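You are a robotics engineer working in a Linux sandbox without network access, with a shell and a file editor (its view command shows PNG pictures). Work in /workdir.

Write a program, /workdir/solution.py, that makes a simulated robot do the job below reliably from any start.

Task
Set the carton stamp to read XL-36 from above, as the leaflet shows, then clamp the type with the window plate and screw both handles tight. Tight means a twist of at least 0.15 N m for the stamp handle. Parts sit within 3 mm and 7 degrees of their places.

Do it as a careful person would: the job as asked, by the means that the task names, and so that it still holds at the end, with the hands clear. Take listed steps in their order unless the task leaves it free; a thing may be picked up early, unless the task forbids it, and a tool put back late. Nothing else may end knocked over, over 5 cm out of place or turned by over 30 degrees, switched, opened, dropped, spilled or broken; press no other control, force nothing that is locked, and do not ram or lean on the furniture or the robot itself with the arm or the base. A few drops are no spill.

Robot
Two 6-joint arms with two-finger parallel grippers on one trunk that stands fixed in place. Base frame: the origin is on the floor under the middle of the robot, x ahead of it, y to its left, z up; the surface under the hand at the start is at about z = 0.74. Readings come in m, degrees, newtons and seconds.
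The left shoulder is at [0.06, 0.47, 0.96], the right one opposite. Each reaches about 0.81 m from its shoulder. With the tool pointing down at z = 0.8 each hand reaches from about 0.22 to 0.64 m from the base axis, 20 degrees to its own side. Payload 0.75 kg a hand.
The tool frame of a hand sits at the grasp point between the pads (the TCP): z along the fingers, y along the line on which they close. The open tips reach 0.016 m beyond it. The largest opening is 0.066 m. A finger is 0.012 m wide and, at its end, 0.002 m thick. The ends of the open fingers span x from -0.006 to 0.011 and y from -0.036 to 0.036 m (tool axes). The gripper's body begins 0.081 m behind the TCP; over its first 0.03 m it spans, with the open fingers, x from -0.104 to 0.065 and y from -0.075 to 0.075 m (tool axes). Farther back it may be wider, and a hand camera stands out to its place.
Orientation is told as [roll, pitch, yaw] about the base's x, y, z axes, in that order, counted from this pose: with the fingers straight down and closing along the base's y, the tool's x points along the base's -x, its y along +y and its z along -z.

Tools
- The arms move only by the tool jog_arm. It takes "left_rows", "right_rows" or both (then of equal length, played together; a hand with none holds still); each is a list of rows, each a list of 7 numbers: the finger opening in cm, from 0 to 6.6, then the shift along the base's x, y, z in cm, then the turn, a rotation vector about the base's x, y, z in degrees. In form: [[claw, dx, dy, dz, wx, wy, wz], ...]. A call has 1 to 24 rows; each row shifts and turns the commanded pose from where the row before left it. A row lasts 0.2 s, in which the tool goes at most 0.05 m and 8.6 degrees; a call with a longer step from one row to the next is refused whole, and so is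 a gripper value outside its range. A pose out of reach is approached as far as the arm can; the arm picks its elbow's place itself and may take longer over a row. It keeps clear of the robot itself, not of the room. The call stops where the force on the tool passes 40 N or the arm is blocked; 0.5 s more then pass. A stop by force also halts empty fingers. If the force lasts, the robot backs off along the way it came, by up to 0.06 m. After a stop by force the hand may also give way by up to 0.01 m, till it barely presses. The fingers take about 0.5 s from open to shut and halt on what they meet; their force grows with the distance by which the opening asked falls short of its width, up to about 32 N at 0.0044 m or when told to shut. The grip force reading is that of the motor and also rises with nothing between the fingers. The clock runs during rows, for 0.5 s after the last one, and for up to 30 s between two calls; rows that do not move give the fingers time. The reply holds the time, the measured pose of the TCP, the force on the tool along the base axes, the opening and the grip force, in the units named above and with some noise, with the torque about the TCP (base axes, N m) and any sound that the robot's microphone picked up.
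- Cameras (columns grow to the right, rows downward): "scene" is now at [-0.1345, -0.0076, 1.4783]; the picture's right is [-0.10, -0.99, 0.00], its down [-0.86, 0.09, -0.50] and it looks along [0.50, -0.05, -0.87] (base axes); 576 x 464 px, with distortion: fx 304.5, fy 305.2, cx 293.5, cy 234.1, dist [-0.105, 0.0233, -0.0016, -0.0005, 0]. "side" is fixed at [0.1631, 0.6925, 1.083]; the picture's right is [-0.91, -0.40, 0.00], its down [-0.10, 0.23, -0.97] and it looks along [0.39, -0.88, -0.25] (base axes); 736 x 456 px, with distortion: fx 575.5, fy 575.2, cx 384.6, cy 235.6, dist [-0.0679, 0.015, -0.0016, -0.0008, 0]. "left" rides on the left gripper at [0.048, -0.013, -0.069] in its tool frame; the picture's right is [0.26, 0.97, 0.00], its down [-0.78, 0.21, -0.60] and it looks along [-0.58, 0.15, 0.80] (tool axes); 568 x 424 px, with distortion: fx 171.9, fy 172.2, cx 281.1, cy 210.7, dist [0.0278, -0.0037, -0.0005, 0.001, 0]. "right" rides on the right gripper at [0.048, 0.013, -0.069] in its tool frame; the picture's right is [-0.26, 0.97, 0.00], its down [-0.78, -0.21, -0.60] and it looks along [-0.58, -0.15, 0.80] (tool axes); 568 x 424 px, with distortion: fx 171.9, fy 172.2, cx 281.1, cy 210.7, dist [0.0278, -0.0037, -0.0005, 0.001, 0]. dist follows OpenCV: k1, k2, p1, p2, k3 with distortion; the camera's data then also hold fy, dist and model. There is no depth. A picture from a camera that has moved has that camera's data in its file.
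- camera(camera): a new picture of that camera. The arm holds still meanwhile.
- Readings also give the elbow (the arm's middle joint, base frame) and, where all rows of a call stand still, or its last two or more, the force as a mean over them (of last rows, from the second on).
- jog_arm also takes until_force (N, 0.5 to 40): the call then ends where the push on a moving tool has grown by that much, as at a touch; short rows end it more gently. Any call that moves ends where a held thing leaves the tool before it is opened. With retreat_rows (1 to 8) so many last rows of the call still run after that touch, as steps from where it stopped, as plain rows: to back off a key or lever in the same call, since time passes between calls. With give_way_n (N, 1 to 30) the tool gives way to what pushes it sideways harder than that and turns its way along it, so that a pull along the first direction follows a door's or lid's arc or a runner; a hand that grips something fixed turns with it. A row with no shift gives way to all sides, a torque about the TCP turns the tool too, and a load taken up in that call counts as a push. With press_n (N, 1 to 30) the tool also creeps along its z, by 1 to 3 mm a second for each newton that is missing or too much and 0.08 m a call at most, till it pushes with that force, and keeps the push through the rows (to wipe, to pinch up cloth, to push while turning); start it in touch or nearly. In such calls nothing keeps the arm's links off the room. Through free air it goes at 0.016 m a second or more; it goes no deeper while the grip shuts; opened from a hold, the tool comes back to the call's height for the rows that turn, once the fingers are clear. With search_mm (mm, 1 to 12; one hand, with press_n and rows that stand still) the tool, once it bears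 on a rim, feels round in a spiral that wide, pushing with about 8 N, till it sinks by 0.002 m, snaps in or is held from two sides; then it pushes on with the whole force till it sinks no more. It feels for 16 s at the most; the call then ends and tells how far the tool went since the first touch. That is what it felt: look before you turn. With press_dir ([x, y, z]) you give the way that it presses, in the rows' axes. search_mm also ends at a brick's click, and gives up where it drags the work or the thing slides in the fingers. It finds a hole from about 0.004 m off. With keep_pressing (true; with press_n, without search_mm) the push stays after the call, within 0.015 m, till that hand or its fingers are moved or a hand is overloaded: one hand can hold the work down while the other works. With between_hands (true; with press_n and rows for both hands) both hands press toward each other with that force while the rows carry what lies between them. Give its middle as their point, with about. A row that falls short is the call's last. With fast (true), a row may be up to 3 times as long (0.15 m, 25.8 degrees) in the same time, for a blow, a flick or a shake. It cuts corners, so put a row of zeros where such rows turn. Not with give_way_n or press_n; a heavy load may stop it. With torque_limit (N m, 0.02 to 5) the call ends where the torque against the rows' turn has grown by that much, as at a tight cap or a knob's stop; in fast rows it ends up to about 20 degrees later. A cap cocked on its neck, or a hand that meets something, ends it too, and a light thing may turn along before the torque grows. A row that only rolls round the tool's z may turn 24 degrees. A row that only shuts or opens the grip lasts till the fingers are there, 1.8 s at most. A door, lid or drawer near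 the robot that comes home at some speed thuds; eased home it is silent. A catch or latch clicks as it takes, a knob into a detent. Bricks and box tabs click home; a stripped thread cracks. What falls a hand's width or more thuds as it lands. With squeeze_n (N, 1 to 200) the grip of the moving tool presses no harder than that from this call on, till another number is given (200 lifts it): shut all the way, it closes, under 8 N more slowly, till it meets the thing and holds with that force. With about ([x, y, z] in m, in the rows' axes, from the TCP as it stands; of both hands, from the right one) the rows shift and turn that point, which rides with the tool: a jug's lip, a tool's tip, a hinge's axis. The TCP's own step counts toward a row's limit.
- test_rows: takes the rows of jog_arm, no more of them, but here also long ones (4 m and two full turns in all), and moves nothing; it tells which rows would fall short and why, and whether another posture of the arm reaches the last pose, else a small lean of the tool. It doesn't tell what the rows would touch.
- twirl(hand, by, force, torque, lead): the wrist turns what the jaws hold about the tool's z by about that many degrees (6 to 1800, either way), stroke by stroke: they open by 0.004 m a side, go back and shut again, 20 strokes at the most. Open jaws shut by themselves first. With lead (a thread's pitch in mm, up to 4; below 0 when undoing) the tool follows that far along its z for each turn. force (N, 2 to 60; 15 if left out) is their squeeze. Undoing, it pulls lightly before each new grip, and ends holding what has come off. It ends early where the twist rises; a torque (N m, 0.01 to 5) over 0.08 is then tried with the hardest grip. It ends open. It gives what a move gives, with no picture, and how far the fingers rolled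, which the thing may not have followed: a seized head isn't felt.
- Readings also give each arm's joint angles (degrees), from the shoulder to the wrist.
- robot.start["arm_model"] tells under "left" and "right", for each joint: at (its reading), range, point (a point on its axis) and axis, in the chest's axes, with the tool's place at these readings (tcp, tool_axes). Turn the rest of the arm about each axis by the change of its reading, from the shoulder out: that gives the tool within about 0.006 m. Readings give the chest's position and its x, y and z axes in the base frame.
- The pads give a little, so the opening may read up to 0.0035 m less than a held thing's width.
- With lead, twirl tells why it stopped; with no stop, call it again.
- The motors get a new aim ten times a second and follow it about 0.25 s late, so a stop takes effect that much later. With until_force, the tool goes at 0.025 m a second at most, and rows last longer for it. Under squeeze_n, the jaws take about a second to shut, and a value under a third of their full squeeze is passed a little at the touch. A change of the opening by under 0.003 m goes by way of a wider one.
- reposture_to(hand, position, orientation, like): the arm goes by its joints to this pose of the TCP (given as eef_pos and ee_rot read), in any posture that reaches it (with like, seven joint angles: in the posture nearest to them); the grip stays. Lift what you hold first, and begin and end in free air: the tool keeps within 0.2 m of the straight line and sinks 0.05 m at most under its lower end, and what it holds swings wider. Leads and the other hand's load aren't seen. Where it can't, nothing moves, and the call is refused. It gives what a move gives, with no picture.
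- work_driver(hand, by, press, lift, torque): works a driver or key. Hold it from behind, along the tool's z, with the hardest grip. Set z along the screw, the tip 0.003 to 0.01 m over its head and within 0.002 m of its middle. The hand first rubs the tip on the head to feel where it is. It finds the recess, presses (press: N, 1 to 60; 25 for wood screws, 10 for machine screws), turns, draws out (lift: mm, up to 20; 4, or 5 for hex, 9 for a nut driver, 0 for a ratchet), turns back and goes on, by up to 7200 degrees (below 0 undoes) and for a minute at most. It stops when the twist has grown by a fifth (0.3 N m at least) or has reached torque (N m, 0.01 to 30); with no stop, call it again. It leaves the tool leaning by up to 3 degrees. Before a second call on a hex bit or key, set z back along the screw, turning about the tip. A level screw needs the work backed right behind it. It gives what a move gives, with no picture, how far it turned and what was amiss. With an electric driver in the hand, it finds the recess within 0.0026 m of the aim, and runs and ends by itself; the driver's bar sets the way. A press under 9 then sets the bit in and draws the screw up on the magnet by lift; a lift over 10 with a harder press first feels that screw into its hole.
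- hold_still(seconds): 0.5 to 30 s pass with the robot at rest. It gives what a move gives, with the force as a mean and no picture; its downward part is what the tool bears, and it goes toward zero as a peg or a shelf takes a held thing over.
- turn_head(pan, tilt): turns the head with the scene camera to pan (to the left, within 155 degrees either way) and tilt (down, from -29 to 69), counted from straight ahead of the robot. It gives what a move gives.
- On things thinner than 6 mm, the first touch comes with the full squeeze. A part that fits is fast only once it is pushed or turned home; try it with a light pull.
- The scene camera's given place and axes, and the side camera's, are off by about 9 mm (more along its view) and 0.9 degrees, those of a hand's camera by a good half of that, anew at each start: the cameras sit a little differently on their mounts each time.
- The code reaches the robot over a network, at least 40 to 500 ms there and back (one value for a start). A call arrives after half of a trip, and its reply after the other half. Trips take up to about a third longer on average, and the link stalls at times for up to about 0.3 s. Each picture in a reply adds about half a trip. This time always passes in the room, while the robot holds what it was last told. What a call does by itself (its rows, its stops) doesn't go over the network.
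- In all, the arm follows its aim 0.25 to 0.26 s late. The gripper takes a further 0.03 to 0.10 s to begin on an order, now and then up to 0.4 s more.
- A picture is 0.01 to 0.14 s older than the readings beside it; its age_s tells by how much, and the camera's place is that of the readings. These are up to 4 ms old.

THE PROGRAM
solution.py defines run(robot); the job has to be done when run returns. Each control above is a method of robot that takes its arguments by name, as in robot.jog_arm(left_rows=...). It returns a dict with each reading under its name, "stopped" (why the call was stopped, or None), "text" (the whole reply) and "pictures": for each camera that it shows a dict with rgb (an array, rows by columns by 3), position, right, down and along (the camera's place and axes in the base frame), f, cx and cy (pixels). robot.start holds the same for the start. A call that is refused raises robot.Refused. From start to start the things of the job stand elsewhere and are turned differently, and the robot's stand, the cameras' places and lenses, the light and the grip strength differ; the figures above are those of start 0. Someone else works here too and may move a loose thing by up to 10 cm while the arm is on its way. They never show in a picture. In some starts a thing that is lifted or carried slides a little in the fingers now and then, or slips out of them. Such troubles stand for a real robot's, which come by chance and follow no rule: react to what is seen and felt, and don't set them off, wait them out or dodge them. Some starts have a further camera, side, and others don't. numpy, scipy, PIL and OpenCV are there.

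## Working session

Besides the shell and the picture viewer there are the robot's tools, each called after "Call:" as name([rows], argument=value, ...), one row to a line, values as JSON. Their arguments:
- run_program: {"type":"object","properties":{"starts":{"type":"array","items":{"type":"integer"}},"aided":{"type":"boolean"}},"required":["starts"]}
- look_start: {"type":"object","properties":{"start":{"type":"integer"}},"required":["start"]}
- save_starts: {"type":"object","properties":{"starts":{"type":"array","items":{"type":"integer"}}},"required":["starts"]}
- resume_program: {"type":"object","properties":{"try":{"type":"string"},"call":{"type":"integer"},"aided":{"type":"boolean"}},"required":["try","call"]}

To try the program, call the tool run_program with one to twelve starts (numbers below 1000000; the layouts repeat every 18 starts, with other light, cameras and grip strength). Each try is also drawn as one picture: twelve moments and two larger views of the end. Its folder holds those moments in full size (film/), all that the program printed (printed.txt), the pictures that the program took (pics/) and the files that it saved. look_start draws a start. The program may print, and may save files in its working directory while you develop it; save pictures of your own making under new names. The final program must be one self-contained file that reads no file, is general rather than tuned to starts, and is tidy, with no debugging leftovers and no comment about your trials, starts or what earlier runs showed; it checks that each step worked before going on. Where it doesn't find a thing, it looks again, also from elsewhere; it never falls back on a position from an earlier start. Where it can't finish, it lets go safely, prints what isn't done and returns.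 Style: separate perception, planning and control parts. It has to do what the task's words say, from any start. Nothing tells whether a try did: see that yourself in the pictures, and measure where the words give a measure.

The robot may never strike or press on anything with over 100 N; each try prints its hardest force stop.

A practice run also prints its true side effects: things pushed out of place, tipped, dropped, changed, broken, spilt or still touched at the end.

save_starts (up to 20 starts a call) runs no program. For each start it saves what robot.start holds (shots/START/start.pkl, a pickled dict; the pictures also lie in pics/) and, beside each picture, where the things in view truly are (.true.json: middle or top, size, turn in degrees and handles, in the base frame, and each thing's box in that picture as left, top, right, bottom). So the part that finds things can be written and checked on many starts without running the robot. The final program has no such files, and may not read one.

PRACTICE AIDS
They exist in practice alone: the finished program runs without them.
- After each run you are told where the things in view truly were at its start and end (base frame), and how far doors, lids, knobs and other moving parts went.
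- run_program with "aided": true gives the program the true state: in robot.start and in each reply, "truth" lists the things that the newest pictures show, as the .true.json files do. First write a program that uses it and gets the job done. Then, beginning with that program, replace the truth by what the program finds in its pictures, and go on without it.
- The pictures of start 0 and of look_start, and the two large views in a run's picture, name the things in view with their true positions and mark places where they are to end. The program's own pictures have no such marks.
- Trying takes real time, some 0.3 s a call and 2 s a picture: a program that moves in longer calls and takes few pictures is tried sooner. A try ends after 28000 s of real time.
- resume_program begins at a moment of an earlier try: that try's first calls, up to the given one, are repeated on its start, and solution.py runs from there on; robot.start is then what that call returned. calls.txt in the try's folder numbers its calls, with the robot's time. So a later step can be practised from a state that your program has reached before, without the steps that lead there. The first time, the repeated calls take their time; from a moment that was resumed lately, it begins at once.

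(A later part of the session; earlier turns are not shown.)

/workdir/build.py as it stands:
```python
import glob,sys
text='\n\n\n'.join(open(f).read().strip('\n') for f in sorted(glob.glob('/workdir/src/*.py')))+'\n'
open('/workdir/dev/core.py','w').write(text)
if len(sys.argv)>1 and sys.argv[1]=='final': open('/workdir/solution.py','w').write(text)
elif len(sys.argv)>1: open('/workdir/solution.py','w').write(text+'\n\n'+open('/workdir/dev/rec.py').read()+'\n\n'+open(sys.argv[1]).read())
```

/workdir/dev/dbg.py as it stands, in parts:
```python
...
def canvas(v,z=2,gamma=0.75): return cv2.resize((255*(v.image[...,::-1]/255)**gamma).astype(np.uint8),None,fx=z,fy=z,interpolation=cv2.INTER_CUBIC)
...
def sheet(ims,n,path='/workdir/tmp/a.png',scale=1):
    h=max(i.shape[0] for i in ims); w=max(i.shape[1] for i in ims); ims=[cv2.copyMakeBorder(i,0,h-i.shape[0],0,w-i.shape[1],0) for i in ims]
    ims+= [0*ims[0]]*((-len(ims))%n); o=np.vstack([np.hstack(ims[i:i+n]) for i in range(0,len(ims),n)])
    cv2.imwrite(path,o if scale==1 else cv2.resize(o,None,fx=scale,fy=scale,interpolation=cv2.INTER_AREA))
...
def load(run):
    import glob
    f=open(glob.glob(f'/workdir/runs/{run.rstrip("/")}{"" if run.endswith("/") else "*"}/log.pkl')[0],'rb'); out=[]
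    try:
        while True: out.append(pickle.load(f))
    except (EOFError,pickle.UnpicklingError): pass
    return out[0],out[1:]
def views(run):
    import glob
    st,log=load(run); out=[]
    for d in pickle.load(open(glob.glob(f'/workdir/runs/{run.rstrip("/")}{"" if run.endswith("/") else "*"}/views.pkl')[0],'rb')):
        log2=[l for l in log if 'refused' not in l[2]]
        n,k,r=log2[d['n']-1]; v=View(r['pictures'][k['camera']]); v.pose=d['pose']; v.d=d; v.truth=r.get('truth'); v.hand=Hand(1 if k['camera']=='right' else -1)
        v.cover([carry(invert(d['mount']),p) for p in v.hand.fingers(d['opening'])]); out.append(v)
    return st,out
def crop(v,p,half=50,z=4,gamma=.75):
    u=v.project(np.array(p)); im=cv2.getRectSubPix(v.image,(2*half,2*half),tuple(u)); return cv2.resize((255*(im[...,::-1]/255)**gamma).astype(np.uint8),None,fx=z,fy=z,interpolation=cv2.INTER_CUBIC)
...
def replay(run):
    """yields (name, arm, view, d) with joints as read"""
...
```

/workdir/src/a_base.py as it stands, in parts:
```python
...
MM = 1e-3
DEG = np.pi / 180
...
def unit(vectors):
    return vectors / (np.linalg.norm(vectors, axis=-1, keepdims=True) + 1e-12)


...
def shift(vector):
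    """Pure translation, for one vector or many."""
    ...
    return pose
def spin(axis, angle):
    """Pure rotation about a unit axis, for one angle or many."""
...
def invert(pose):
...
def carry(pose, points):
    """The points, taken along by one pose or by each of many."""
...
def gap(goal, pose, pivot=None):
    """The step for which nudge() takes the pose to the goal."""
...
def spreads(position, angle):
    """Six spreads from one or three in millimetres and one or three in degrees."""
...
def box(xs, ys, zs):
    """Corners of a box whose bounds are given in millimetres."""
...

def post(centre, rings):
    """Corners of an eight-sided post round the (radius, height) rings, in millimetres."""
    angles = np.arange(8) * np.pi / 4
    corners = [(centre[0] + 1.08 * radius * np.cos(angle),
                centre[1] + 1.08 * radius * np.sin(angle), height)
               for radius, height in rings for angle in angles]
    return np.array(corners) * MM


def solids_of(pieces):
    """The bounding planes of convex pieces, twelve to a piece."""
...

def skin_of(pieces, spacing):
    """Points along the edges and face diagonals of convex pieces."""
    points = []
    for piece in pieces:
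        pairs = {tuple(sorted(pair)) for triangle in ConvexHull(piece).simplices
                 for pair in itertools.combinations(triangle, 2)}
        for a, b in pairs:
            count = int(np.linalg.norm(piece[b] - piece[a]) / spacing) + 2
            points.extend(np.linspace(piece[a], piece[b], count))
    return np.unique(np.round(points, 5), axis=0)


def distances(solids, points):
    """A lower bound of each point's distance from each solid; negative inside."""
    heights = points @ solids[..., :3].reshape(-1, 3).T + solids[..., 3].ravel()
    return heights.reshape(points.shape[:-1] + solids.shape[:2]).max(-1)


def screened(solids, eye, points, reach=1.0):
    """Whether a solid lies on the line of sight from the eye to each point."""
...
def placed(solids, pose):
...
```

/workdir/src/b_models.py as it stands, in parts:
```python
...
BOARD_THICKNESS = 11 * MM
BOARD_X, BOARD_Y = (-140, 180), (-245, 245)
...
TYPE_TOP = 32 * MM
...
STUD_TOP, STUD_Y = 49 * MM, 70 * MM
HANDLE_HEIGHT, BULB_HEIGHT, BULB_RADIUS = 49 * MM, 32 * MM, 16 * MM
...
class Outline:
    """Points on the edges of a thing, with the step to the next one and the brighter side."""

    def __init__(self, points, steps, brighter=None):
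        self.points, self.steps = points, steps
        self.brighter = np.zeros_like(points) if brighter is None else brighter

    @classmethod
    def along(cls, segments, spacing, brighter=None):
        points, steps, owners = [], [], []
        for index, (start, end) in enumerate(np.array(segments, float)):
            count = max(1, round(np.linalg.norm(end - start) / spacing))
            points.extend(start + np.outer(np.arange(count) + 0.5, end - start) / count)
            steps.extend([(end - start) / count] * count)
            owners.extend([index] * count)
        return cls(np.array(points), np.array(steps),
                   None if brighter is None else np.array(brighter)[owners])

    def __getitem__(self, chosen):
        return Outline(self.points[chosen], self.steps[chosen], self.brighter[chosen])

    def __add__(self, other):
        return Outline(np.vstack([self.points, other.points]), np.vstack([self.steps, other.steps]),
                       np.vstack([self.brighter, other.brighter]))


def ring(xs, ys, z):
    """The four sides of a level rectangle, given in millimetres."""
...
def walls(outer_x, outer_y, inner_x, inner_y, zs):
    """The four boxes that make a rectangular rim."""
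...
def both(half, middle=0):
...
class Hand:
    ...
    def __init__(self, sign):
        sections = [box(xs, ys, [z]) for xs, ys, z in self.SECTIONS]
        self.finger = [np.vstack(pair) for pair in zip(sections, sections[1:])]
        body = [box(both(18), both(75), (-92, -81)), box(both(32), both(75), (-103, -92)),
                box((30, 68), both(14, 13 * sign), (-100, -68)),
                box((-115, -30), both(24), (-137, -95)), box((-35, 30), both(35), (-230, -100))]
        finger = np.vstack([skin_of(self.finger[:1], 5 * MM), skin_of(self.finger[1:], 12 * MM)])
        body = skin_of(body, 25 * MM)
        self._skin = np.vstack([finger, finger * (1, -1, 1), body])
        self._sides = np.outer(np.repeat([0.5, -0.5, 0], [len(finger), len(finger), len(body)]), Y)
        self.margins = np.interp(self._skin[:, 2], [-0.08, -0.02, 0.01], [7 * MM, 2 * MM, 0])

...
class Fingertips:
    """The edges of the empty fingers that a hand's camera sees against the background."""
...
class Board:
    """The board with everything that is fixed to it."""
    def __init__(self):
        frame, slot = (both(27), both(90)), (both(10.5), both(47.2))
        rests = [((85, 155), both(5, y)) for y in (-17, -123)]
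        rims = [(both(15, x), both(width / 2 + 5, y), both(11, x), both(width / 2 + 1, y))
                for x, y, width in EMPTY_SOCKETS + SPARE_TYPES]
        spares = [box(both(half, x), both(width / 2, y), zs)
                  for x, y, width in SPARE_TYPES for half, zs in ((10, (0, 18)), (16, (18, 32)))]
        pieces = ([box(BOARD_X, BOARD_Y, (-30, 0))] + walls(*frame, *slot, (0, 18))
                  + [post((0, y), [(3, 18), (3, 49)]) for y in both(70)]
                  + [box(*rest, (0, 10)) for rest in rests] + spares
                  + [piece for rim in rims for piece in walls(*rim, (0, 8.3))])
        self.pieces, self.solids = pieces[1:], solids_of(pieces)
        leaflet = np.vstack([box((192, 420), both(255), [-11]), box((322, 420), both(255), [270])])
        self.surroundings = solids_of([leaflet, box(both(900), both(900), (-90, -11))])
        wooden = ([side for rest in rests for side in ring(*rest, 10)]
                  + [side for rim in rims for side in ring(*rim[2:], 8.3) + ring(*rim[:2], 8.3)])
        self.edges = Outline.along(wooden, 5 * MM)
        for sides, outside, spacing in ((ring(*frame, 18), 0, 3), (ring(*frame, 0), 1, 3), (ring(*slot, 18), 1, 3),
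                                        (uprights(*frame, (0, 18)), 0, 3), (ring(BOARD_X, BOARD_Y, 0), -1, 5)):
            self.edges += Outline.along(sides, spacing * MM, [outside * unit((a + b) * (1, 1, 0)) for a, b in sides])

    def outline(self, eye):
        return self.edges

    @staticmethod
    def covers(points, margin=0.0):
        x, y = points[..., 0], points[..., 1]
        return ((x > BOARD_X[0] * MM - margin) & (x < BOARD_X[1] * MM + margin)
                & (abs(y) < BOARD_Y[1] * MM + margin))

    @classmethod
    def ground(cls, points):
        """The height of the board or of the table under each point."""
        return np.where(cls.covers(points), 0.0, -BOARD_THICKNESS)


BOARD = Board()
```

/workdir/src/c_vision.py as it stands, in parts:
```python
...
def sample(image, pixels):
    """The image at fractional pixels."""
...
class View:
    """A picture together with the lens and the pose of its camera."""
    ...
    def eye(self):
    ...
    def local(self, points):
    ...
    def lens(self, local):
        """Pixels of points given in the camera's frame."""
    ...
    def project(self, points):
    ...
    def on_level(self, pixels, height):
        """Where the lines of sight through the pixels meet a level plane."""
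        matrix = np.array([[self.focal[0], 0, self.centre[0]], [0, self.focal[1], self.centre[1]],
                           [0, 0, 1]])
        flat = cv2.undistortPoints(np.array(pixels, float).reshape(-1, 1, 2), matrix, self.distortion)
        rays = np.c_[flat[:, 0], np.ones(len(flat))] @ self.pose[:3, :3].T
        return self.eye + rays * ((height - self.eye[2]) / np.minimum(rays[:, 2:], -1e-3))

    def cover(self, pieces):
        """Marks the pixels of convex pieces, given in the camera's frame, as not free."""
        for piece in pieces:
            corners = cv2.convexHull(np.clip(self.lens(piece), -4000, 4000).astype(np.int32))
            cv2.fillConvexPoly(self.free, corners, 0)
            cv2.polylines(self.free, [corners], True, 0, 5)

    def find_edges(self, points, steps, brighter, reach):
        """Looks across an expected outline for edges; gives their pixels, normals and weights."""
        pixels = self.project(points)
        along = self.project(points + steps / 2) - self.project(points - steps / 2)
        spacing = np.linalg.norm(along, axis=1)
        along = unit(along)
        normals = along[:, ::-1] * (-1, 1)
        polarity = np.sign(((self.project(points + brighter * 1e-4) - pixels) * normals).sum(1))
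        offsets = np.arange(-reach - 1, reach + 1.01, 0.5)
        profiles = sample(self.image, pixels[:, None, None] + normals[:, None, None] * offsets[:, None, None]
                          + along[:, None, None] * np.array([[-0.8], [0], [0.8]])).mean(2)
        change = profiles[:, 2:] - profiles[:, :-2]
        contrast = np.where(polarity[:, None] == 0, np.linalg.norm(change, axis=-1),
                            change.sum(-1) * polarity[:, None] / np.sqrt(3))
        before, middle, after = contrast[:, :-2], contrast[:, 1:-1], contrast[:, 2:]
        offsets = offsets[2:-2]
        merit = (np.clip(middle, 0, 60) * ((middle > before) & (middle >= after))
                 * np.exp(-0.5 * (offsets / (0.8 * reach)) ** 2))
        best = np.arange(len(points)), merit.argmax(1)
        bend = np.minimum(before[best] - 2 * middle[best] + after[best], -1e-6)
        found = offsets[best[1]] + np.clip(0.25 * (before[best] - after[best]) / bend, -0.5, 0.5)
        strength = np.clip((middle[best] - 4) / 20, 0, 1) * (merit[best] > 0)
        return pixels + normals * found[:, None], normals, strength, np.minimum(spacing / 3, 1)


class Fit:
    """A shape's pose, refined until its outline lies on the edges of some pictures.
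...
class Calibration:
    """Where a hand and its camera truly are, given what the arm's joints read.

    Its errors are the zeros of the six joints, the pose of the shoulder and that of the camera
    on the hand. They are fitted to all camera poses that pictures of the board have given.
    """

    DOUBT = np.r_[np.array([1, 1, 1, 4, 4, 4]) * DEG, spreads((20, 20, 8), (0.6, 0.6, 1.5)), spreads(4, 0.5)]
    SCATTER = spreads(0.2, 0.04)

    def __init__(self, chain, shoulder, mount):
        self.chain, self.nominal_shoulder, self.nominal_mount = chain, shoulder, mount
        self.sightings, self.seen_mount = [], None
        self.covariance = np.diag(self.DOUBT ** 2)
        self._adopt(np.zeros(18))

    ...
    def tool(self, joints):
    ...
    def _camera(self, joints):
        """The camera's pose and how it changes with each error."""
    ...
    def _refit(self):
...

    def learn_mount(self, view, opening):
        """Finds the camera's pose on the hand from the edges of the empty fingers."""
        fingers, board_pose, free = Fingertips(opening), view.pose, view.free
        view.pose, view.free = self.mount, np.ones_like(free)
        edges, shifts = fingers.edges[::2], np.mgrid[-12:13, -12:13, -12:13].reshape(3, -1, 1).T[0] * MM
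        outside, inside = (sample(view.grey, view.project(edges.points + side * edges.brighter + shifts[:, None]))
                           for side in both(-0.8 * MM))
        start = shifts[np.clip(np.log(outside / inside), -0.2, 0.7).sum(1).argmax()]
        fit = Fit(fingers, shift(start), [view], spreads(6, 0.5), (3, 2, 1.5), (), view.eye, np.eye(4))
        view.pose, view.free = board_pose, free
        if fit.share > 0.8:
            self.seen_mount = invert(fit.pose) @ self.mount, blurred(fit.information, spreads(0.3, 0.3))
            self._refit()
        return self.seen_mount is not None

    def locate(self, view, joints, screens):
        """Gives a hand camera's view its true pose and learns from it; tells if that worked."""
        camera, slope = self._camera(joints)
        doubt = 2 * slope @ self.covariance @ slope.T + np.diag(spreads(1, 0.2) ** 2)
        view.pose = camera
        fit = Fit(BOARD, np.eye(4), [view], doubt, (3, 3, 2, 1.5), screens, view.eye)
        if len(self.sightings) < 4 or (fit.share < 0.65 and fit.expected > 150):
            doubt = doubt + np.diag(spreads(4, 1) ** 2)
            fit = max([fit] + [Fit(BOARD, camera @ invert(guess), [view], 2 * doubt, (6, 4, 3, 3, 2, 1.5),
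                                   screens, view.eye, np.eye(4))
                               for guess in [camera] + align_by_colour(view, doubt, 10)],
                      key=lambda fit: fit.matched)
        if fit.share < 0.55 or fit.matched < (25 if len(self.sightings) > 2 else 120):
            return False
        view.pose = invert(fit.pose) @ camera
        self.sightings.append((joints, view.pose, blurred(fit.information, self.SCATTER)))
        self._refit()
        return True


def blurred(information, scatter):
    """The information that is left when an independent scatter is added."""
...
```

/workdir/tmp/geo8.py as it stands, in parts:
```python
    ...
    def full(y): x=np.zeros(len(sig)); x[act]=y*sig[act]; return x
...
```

```bash
cd /workdir
python - <<'E'
s=open('src/a_base.py').read()
a=s.index("def skin_of"); b=s.index("def distances")
s=s[:a]+'''def skin_of(pieces, spacing):
    """Points spread over the faces of convex pieces, one to a cell of the given size."""
    points = list(pieces)
    for piece in pieces:
        for triangle in piece[ConvexHull(piece).simplices]:
            count = int(np.linalg.norm(triangle - np.roll(triangle, 1, 0), axis=1).max() / spacing) + 1
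            shares = [(a, b, count - a - b) for a in range(count + 1) for b in range(count + 1 - a)]
            points.append(np.array(shares) / count @ triangle)
    points = np.vstack(points)
    kept = np.unique(np.round(points / spacing), axis=0, return_index=True)[1]
    return np.unique(np.vstack(list(pieces) + [points[kept]]), axis=0)


'''+s[b:]
s=s.replace('''def post(centre, rings):
    """Corners of an eight-sided post round the (radius, height) rings, in millimetres."""
    angles = np.arange(8) * np.pi / 4
    corners = [(centre[0] + 1.08 * radius * np.cos(angle),
                centre[1] + 1.08 * radius * np.sin(angle), height)
               for radius, height in rings for angle in angles]
    return np.array(corners) * MM
''','''def post(rings, sides=8):
    """Corners of an upright post with these (radius, height) rings, given in millimetres."""
    return np.array([(radius * np.cos(angle), radius * np.sin(angle), height) for radius, height in rings
                     for angle in np.arange(sides) * 2 * np.pi / sides]) * MM


def upright(axis):
    """The shortest rotation that points an axis straight up."""
    axis = unit(np.array(axis, float))
    return spin(unit(np.cross(axis, Z) + 1e-6 * X), np.arccos(axis[2]))
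''')
open('src/a_base.py','w').write(s)
s=open('src/b_models.py').read()
s=s.replace("[post((0, y), [(3, 18), (3, 49)]) for y in both(70)]","[post([(3.2, 18), (3.2, 49)]) + y * Y for y in both(STUD_Y)]")
s=s.replace("skin_of(self.finger[:1], 5 * MM), skin_of(self.finger[1:], 12 * MM)","skin_of(self.finger[:1], 5 * MM), skin_of(self.finger[1:], 10 * MM)").replace("skin_of(body, 25 * MM)","skin_of(body, 16 * MM)")
s=s.replace("self.pieces, self.solids = pieces[1:], solids_of(pieces)","""sides = [np.vstack([side, np.array(side) - BOARD_THICKNESS * Z]) for side in ring(BOARD_X, BOARD_Y, 0)]
        self.pieces = pieces[1:] + sides + [box((-136, -118), (144, 237), [0])]
        self.solids = solids_of(pieces)""")
s=s.replace('''BOARD = Board()''','''class Shape:
    """A kind of loose part, in its own frame: z is up and 0 at its foot when it is in its place.

    Its grips are (closing axis, point between the pads, width, how far the fingertips pass it).
    """

    strokes = ()
    turns = (0,)

    def __init__(self, name, colour, pieces, ups, grips):
        self.name, self.colour, self.pieces, self.grips = name, colour, pieces, grips
        self.corners = np.vstack(pieces)
        self.centre = (self.corners.min(0) + self.corners.max(0)) / 2
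        self.solids = self.bulk = solids_of([piece[::len(piece) // 16 or 1] for piece in pieces])
        self.skin = skin_of(pieces, 6 * MM)
        self.rests = [self.resting(upright(up), np.zeros(3)) for up in ups]

    def resting(self, turn, spot):
        """The pose with this turn that has its middle over the spot and its lowest point level with it."""
        middle, lowest = carry(turn, self.centre), carry(turn, self.corners)[:, 2].min()
        return shift(spot - (middle[0], middle[1], lowest)) @ turn


class Type(Shape):
    """A T-shaped type with a white sign on its head; it reads along x."""

    STROKE = 3.6 * MM

    def __init__(self, name, width, strokes, turns=(0,)):
        xs = both(width / 2)
        head, stem, rubber = box(xs, both(16), (18, 32)), box(xs, both(10), (2, 18)), box(xs, both(8.7), (0, 2))
        aslant = [(0, side * np.sin(68 * DEG), np.cos(68 * DEG)) for side in (1, -1)]
        super().__init__(name, "dark", [head, stem, rubber], [Z, X, -X, *aslant, -Z],
                         [(Y, 25 * MM * Z, 32 * MM, 3 * MM), (X, 22 * MM * Z, width * MM, 4 * MM)])
        self.width, self.turns, self.seen_pieces = width * MM, turns, [head, stem]
        self.strokes = [np.c_[np.reshape(stroke, (-1, 2)) * MM, np.full(len(stroke) // 2, TYPE_TOP)]
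                        for stroke in strokes]
        self.edges, self.faces = box_edges([head, stem], 1.2 * MM)
        self.sign = self._sign_outline()

    def _sign_outline(self):
        middle = Outline.along([pair for stroke in self.strokes for pair in zip(stroke, stroke[1:])], 0.4 * MM)
        ends = np.array([stroke[end] for stroke in self.strokes for end in (0, -1)])
        across = unit(np.cross(middle.steps[1::3], Z))
        fan = spin(Z, np.arange(10) * 36 * DEG)[:, :3, 0]
        outward = np.vstack([across, -across, np.tile(fan, (len(ends), 1))])
        points = np.vstack([middle.points[1::3]] * 2 + [np.repeat(ends, 10, 0)]) + outward * self.STROKE / 2
        room = np.linalg.norm(points[:, None] - middle.points, axis=-1).min(1)
        return Outline(points, 1.2 * MM * np.cross(outward, Z), -outward)[room > 0.47 * self.STROKE]

    def outline(self, eye):
        edges = silhouette(self.edges, self.faces, eye)
        return edges + self.sign if unit(eye - TYPE_TOP * Z)[2] > 0.2 else edges


class Handle(Shape):
    """A pear-shaped wooden knob with a threaded hole in its foot."""

    PROFILE = [(10.5, 0), (10.5, 8), (16, 27), (16, 38), (12.5, 45), (7, 49)]
    turns = np.arange(24) * 15 * DEG

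    def __init__(self):
        pieces = [post(rings, 16) for rings in zip(self.PROFILE, self.PROFILE[1:])]
        super().__init__("handle", "orange", pieces, [Z, (np.sin(78 * DEG), 0, np.cos(78 * DEG)), X],
                         [(Y, BULB_HEIGHT * Z, 2 * BULB_RADIUS, 8 * MM)])
        self.seen_pieces = pieces
        self.solids = solids_of([post([(0.93 * radius, height) for radius, height in self.PROFILE[first:first + 2]])
                                 for first in range(4)])
        corners = np.array([(0, 0)] + self.PROFILE + [(0, 49)]) * MM
        normals = unit(np.diff(corners, axis=0)[:, ::-1] * (1, -1))
        rows = [(start + share * (end - start), normal)
                for start, end, normal in zip(corners[1:-2], corners[2:], normals[1:])
                for share in np.arange(0.75 * MM, np.linalg.norm(end - start), 1.5 * MM) / np.linalg.norm(end - start)]
        self.flanks = np.array(rows)
        self.creases = np.array(list(zip(corners[1:-1], normals, normals[1:])))

    def outline(self, eye):
        def turned(profile, angles):
            return np.stack([profile[..., 0] * np.cos(angles), profile[..., 0] * np.sin(angles),
                             profile[..., 1] + 0 * angles], -1)

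        angles = np.arange(48)[:, None] * 7.5 * DEG
        points, below, above = (turned(self.creases[:, part], angles).reshape(-1, 3) for part in range(3))
        creases = silhouette(Outline(points, np.cross(Z, points) * 7.5 * DEG, below + above),
                             np.stack([below, above], 1), eye)
        places, normals = self.flanks[:, 0], self.flanks[:, 1]
        cosine = (((places - (0, eye[2])) * normals).sum(1) / (normals[:, 0] * np.hypot(*eye[:2]) + 1e-9))
        places, normals, half = places[abs(cosine) < 1], normals[abs(cosine) < 1], np.arccos(cosine[abs(cosine) < 1])
        angles = np.arctan2(eye[1], eye[0]) + np.array([half, -half])
        flanks = [turned(part, angles).reshape(-1, 3) for part in (places, normals[:, ::-1] * (-1.5 * MM, 1.5 * MM), normals)]
        return creases + Outline(*flanks)


class Plate(Shape):
    """The window plate, with a hole for a stud at either end."""

    turns = (0, np.pi)

    def __init__(self):
        outer, window = (both(21), both(85)), (both(11.8), both(47.15))
        grips = [(Y, np.array([0, end * 66.1, height]) * MM, 37.8 * MM, 2.5 * MM)
                 for end in (1, -1) for height in (2.5, 5)]
        grips += [(X, np.array([0, y, 5]) * MM, 42 * MM, 2.5 * MM) for y in (-40, 0, 40)]
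        super().__init__("plate", "grey", walls(*outer, *window, (0, 5)), [Z], grips)
        self.seen_pieces = self.pieces
        holes = [post([(3.7, 5)], 12) + y * Y for y in both(STUD_Y)]
        self.edges = Outline.along([side for rim in (outer, window) for z in (0, 5) for side in ring(*rim, z)]
                                   + [side for hole in holes for side in zip(hole, np.roll(hole, 1, 0))], 2 * MM)

    def outline(self, eye):
        return self.edges


def box_edges(boxes, spacing):
    """The outline of all edges of some boxes, and the normals of the two faces at each point."""
    sides = [(a, b) for corners in boxes for a, b in itertools.combinations(corners, 2) if (a != b).sum() == 1]
    outward = [np.sign(np.round((a + b) / 2 - corners.mean(0), 6)) for corners in boxes
               for a, b in itertools.combinations(corners, 2) if (a != b).sum() == 1]
    edges = Outline.along(sides, spacing, outward)
    return edges, np.array([np.diag(signs)[signs != 0] for signs in edges.brighter])


def silhouette(edges, faces, eye):
    """Those edges at which one face is turned to the eye and the other away."""
    return edges[np.einsum("pfi,pi->pf", faces, eye - edges.points).prod(1) < 0]


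BOARD, PLATE, HANDLE = Board(), Plate(), Handle()
TYPES = [
    Type("X", 22, [(-7, 8, 7, -8), (-7, -8, 7, 8)], (0, np.pi)),
    Type("L", 18, [(-4.1, 8.1, -4.1, -7.9, 5, -7.9)]),
    Type("-", 12.7, [(-1.8, 0, 1.8, 0)], (0, np.pi)),
    Type("3", 18.9, [(-4.7, 5.4, -2.9, 7.3, 0, 8.1, 2.9, 7.3, 4.6, 4.8, 4, 2, 1.9, 0.5, -0.3, 0.2),
                     (-0.3, 0.2, 2.5, -0.2, 4.7, -2, 5.1, -4.5, 3.5, -7.1, 0, -8.1, -3.3, -7.2, -5.2, -5.2)]),
    Type("6", 20.3, [(3.9, 7.9, 1, 8, -2.4, 6.8, -5, 3.5, -6.2, -1, -6.1, -4, -4, -7, 0, -8, 4, -7, 6.2, -3.5,
                      5.2, 0, 2, 1.9, -1.5, 2, -4.7, 0.3, -6.1, -2.5)]),
]''')
open('src/b_models.py','w').write(s)
s=open('src/c_vision.py').read()
a=s.index("    def learn_mount"); b=s.index("    def locate")
s=s[:a]+'''    def learn_mount(self, views, opening):
        """Finds the camera's pose on the hand from the edges of the empty fingers."""
        fingers, contrast = Fingertips(opening), 0
        edges, shifts = fingers.edges[::3], np.mgrid[-17:18, -17:18, -17:18].reshape(3, -1).T * MM
        for view in views:
            view.pose = self.nominal_mount
            outside, inside = (sample(view.grey, view.project(edges.points + side * edges.brighter + shifts[:, None]))
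                               for side in both(-0.8 * MM))
            contrast += np.clip(np.log(outside / inside), -0.2, 0.7).sum(1)
        fit = Fit(fingers, shift(shifts[contrast.argmax()]), views, spreads(7, 0.5), (3, 2, 1.5), (),
                  views[0].eye, np.eye(4))
        if fit.share > 0.7:
            self.seen_mount = invert(fit.pose) @ self.nominal_mount, blurred(fit.information, spreads(0.3, 0.3))
            self._refit()
        return self.seen_mount is not None

    def forget(self, joints):
        """Drops what was learnt from the picture taken in this posture."""
        self.sightings = [sighting for sighting in self.sightings if sighting[0] is not joints]
        self._refit()

'''+s[b:]
s=s.replace("spreads((20, 20, 8), (0.6, 0.6, 1.5)), spreads(4, 0.5)]","spreads((20, 20, 8), (0.6, 0.6, 1.5)), spreads(7, 0.5)]")
s=s.replace("if len(self.sightings) < 4 or (fit.share < 0.65 and fit.expected > 150):","if len(self.sightings) < 3 or (fit.share < 0.65 and fit.expected > 200):")
open('src/c_vision.py','w').write(s)
E
python build.py
cat > tmp/d0.py <<'E'
# calibrated survey views -> tmp/survey.pkl
import sys; sys.path.insert(0,'dev')
from dbg import *
plate=placed(PLATE.solids,shift([.12,-.07,.01])); out={}
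for run in sys.argv[1:]:
    L=[(a,a.joints,v,a.opening) for a,v in replay(run)]; out[run]=[]
    for nm in ('left','right'):
        M=[l for l in L if l[0].name==nm]
        if not M: continue
        a=M[0][0]; c=a.calibration; print(run,nm,c.learn_mount([l[2] for l in M[:3]],M[0][3]),end=' ')
        for _,j,v,o in M: v.cover([carry(invert(c.mount),p) for p in a.hand.fingers(o)])
        for _,j,v,o in M[:3]*2+M[3:]: c.forget(j); ok=c.locate(v,j,plate); print(int(ok),end='')
        print(' worst',np.max([abs(gap(seen,c._camera(j)[0])/spreads(1,1)).reshape(2,3).max(1) for j,seen,w in c.sightings],0))
        for _,j,v,o in M: v.d['tool']=c.tool(j); v.d['mount']=c.mount
        out[run]+=[(v.image.astype(np.uint8),v.focal,v.centre,v.distortion,v.pose,v.free,v.d) for _,j,v,o in M]
pickle.dump(out,open('tmp/survey.pkl','wb'))
E
cat >> dev/dbg.py <<'E'
def survey():
    for run,L in pickle.load(open('/workdir/tmp/survey.pkl','rb')).items():
        for im,f,c,k,pose,free,d in L:
            v=View(dict(rgb=im,f=f[0],fy=f[1],cx=c[0],cy=c[1],dist=k,right=X,down=Y,along=Z,position=0*X)); v.pose=pose; v.free=free; v.d=d; v.run=run; yield v
NAMES={'letter x type':0,'letter l type':1,'dash type':2,'figure three type':3,'figure six type':4}
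def shape_of(name): return TYPES[NAMES[name]] if name in NAMES else PLATE if 'plate' in name else HANDLE
def crop_overlay(v,shape,pose,p,half=45,z=3,col=(0,255,0)):
    im=crop(v,p,half,z); u0=v.project(np.array(p)); eye=carry(invert(pose),v.eye); o=shape.outline(eye); o=o[~screened(shape.solids,eye,o.points)]
    for u in (v.project(carry(pose,o.points))-u0+half)*z-.5: cv2.circle(im,tuple(int(round(a*8)) for a in u),4,col,-1,cv2.LINE_AA,3)
    return im
E
python tmp/d0.py 017_start18/ 017_start19/ 017_start21/ 017_start23/ 017_start25/ 017_start26/ 014 016
```

```text
017_start18/ left True 1111111101 worst [0.61 0.1 ]
017_start18/ right True 1111111111 worst [0.46 0.1 ]
017_start19/ left True 111111111 worst [0.56 0.13]
017_start19/ right True 11111111111 worst [1.89 0.46]
017_start21/ left True 1111111 worst [0.55 0.12]
017_start21/ right True 1111111111111 worst [0.43 0.09]
017_start23/ left True 111111111 worst [0.54 0.14]
017_start23/ right True 11111111111 worst [1.11 0.12]
017_start25/ left True 11111111 worst [0.43 0.08]
017_start25/ right True 111111111111 worst [0.72 0.1 ]
017_start26/ left True 111111111 worst [0.48 0.08]
017_start26/ right True 11111111111 worst [0.48 0.09]
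014 right True 11111111111111111111111111 worst [0.7  0.14]
016 right True 1111111111111111111 worst [0.61 0.23]
```

```bash
cd /workdir && cat > src/d_parts.py <<'E'
# ======================================================================================
# Perception: finding the parts
# ======================================================================================

class Evidence:
    """How much each pixel of a view looks like a type, a handle or the plate, from -1 to 1.

    Colours are judged against the board or table round them. Pixels of known things count 0.
    """

    def __init__(self, view, known, pieces=()):
        self.view, self.screens = view, known
        usable = view.free.copy()
        for piece in pieces:
            view.paint(usable, view.local(piece), 2)
        pixels = np.moveaxis(np.mgrid[:view.size[1], :view.size[0]][::-1], 0, -1)
        floor = view.on_level(pixels[::2, ::2], 0.0).reshape(pixels[::2, ::2].shape[:2] + (3,))
        on_board, on_table = (cv2.resize(mask.astype(np.uint8), tuple(view.size), interpolation=cv2.INTER_NEAREST)
                              for mask in (BOARD.covers(floor), BOARD.near(floor) & ~BOARD.covers(floor)))
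        tones = np.log(cv2.GaussianBlur(view.image, (0, 0), 0.5) + 8)
        blur = view.focal[0] * 0.04 / max(view.eye[2], 0.1)
        contrast = sum(mask[..., None] * (tones - backdrop(tones, mask * usable, blur)) for mask in (on_board, on_table))
        red, green, blue = np.moveaxis(contrast, -1, 0)
        light = contrast.mean(-1)
        ramps = {"dark": (-light - np.where(on_board, 0.42, 0.33)) / 0.12 + (blue - red).clip(-0.3, 0.1) / 0.15,
                 "orange": np.minimum((red - blue - np.where(on_board, 0.1, 0.3)) / 0.06,
                                      (red - green - np.where(on_board, 0.035, 0.1)) / 0.025),
                 "grey": np.minimum(np.where(on_board, blue - red - 0.2, light - 0.25) / 0.08, (light + 0.35) / 0.1)}
        self.maps = {colour: (np.clip(ramp, -1, 1) * usable * (on_board | on_table)).astype(np.float32)
                     for colour, ramp in ramps.items()}


def backdrop(tones, mask, blur):
    """The prevailing colour round each pixel among those of the mask."""
    size = tones.shape[1::-1]
    small = (size[0] // 4, size[1] // 4)
    tones = cv2.resize(tones, small, interpolation=cv2.INTER_AREA)
    mask = cv2.resize(mask.astype(np.float32), small, interpolation=cv2.INTER_AREA)[..., None] > 0.99
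    level = np.median(tones[mask[..., 0]], axis=0) if mask.any() else np.zeros(3)
    for tolerance in (0.4, 0.2, 0.15):
        miss = tones - level
        oddness = (miss.mean(-1) / tolerance) ** 2 + (3 * (miss[..., 0] - miss[..., 2]) / tolerance) ** 2
        weights = (mask[..., 0] / (1 + oddness) ** 2).astype(np.float32)
        level = level + (cv2.GaussianBlur((miss * weights[..., None]).astype(np.float32), (0, 0), blur / 4)
                         / (cv2.GaussianBlur(weights, (0, 0), blur / 4)[..., None] + 0.01))
    return cv2.resize(level.astype(np.float32), size)
E
python - <<'E'
s=open('/workdir/src/c_vision.py').read()
a=s.index("    def cover(self"); b=s.index("    def find_edges")
s=s[:a]+'''    def paint(self, mask, piece, rim):
        """Clears the mask where a convex piece, given in the camera's frame, is seen."""
        if (piece[:, 2] > 0).any():
            corners = cv2.convexHull(np.clip(self.lens(piece), -4000, 4000).round().astype(np.int32))
            cv2.fillConvexPoly(mask, corners, 0)
            cv2.polylines(mask, [corners], True, 0, 2 * rim + 1)

    def cover(self, pieces):
        """Marks the pixels of the fingers, given in the camera's frame, as not free."""
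        for piece in pieces:
            self.paint(self.free, piece, 2)

'''+s[b:]
s=s.replace("np.array(pixels, float).reshape(-1, 1, 2)","np.array(pixels, float, order=\"C\").reshape(-1, 1, 2)")
open('/workdir/src/c_vision.py','w').write(s)
s=open('/workdir/src/b_models.py').read()
s=s.replace('''    @classmethod
    def ground''','''    @staticmethod
    def near(points):
        """Whether each point is over the part of the table on which loose things may lie."""
        return (points[..., 0] > -0.33) & (points[..., 0] < 0.26) & (abs(points[..., 1]) < 0.55)

    @classmethod
    def ground''')
open('/workdir/src/b_models.py','w').write(s)
E
python build.py; cat > tmp/d1.py <<'E'
import sys; sys.path.insert(0,'dev')
from dbg import *
V=[v for v in survey() if 'thing' in v.d]; ims=[]
for i in map(int,sys.argv[1:]):
    v=V[i]; t=time.time(); e=Evidence(v,(),BOARD.pieces); print(time.time()-t)
    m=np.dstack([e.maps[k] for k in('grey','dark','orange')]); ims+=[canvas(v,.7),cv2.resize(((m+1)*127).astype(np.uint8),None,fx=.7,fy=.7,interpolation=cv2.INTER_AREA)]
sheet(ims,4)
E
python tmp/d1.py 3 7 22 28 31 42
```

```text
0.029923677444458008
0.02478504180908203
0.023987531661987305
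0.023667335510253906
0.02774834632873535
0.025859355926513672
```

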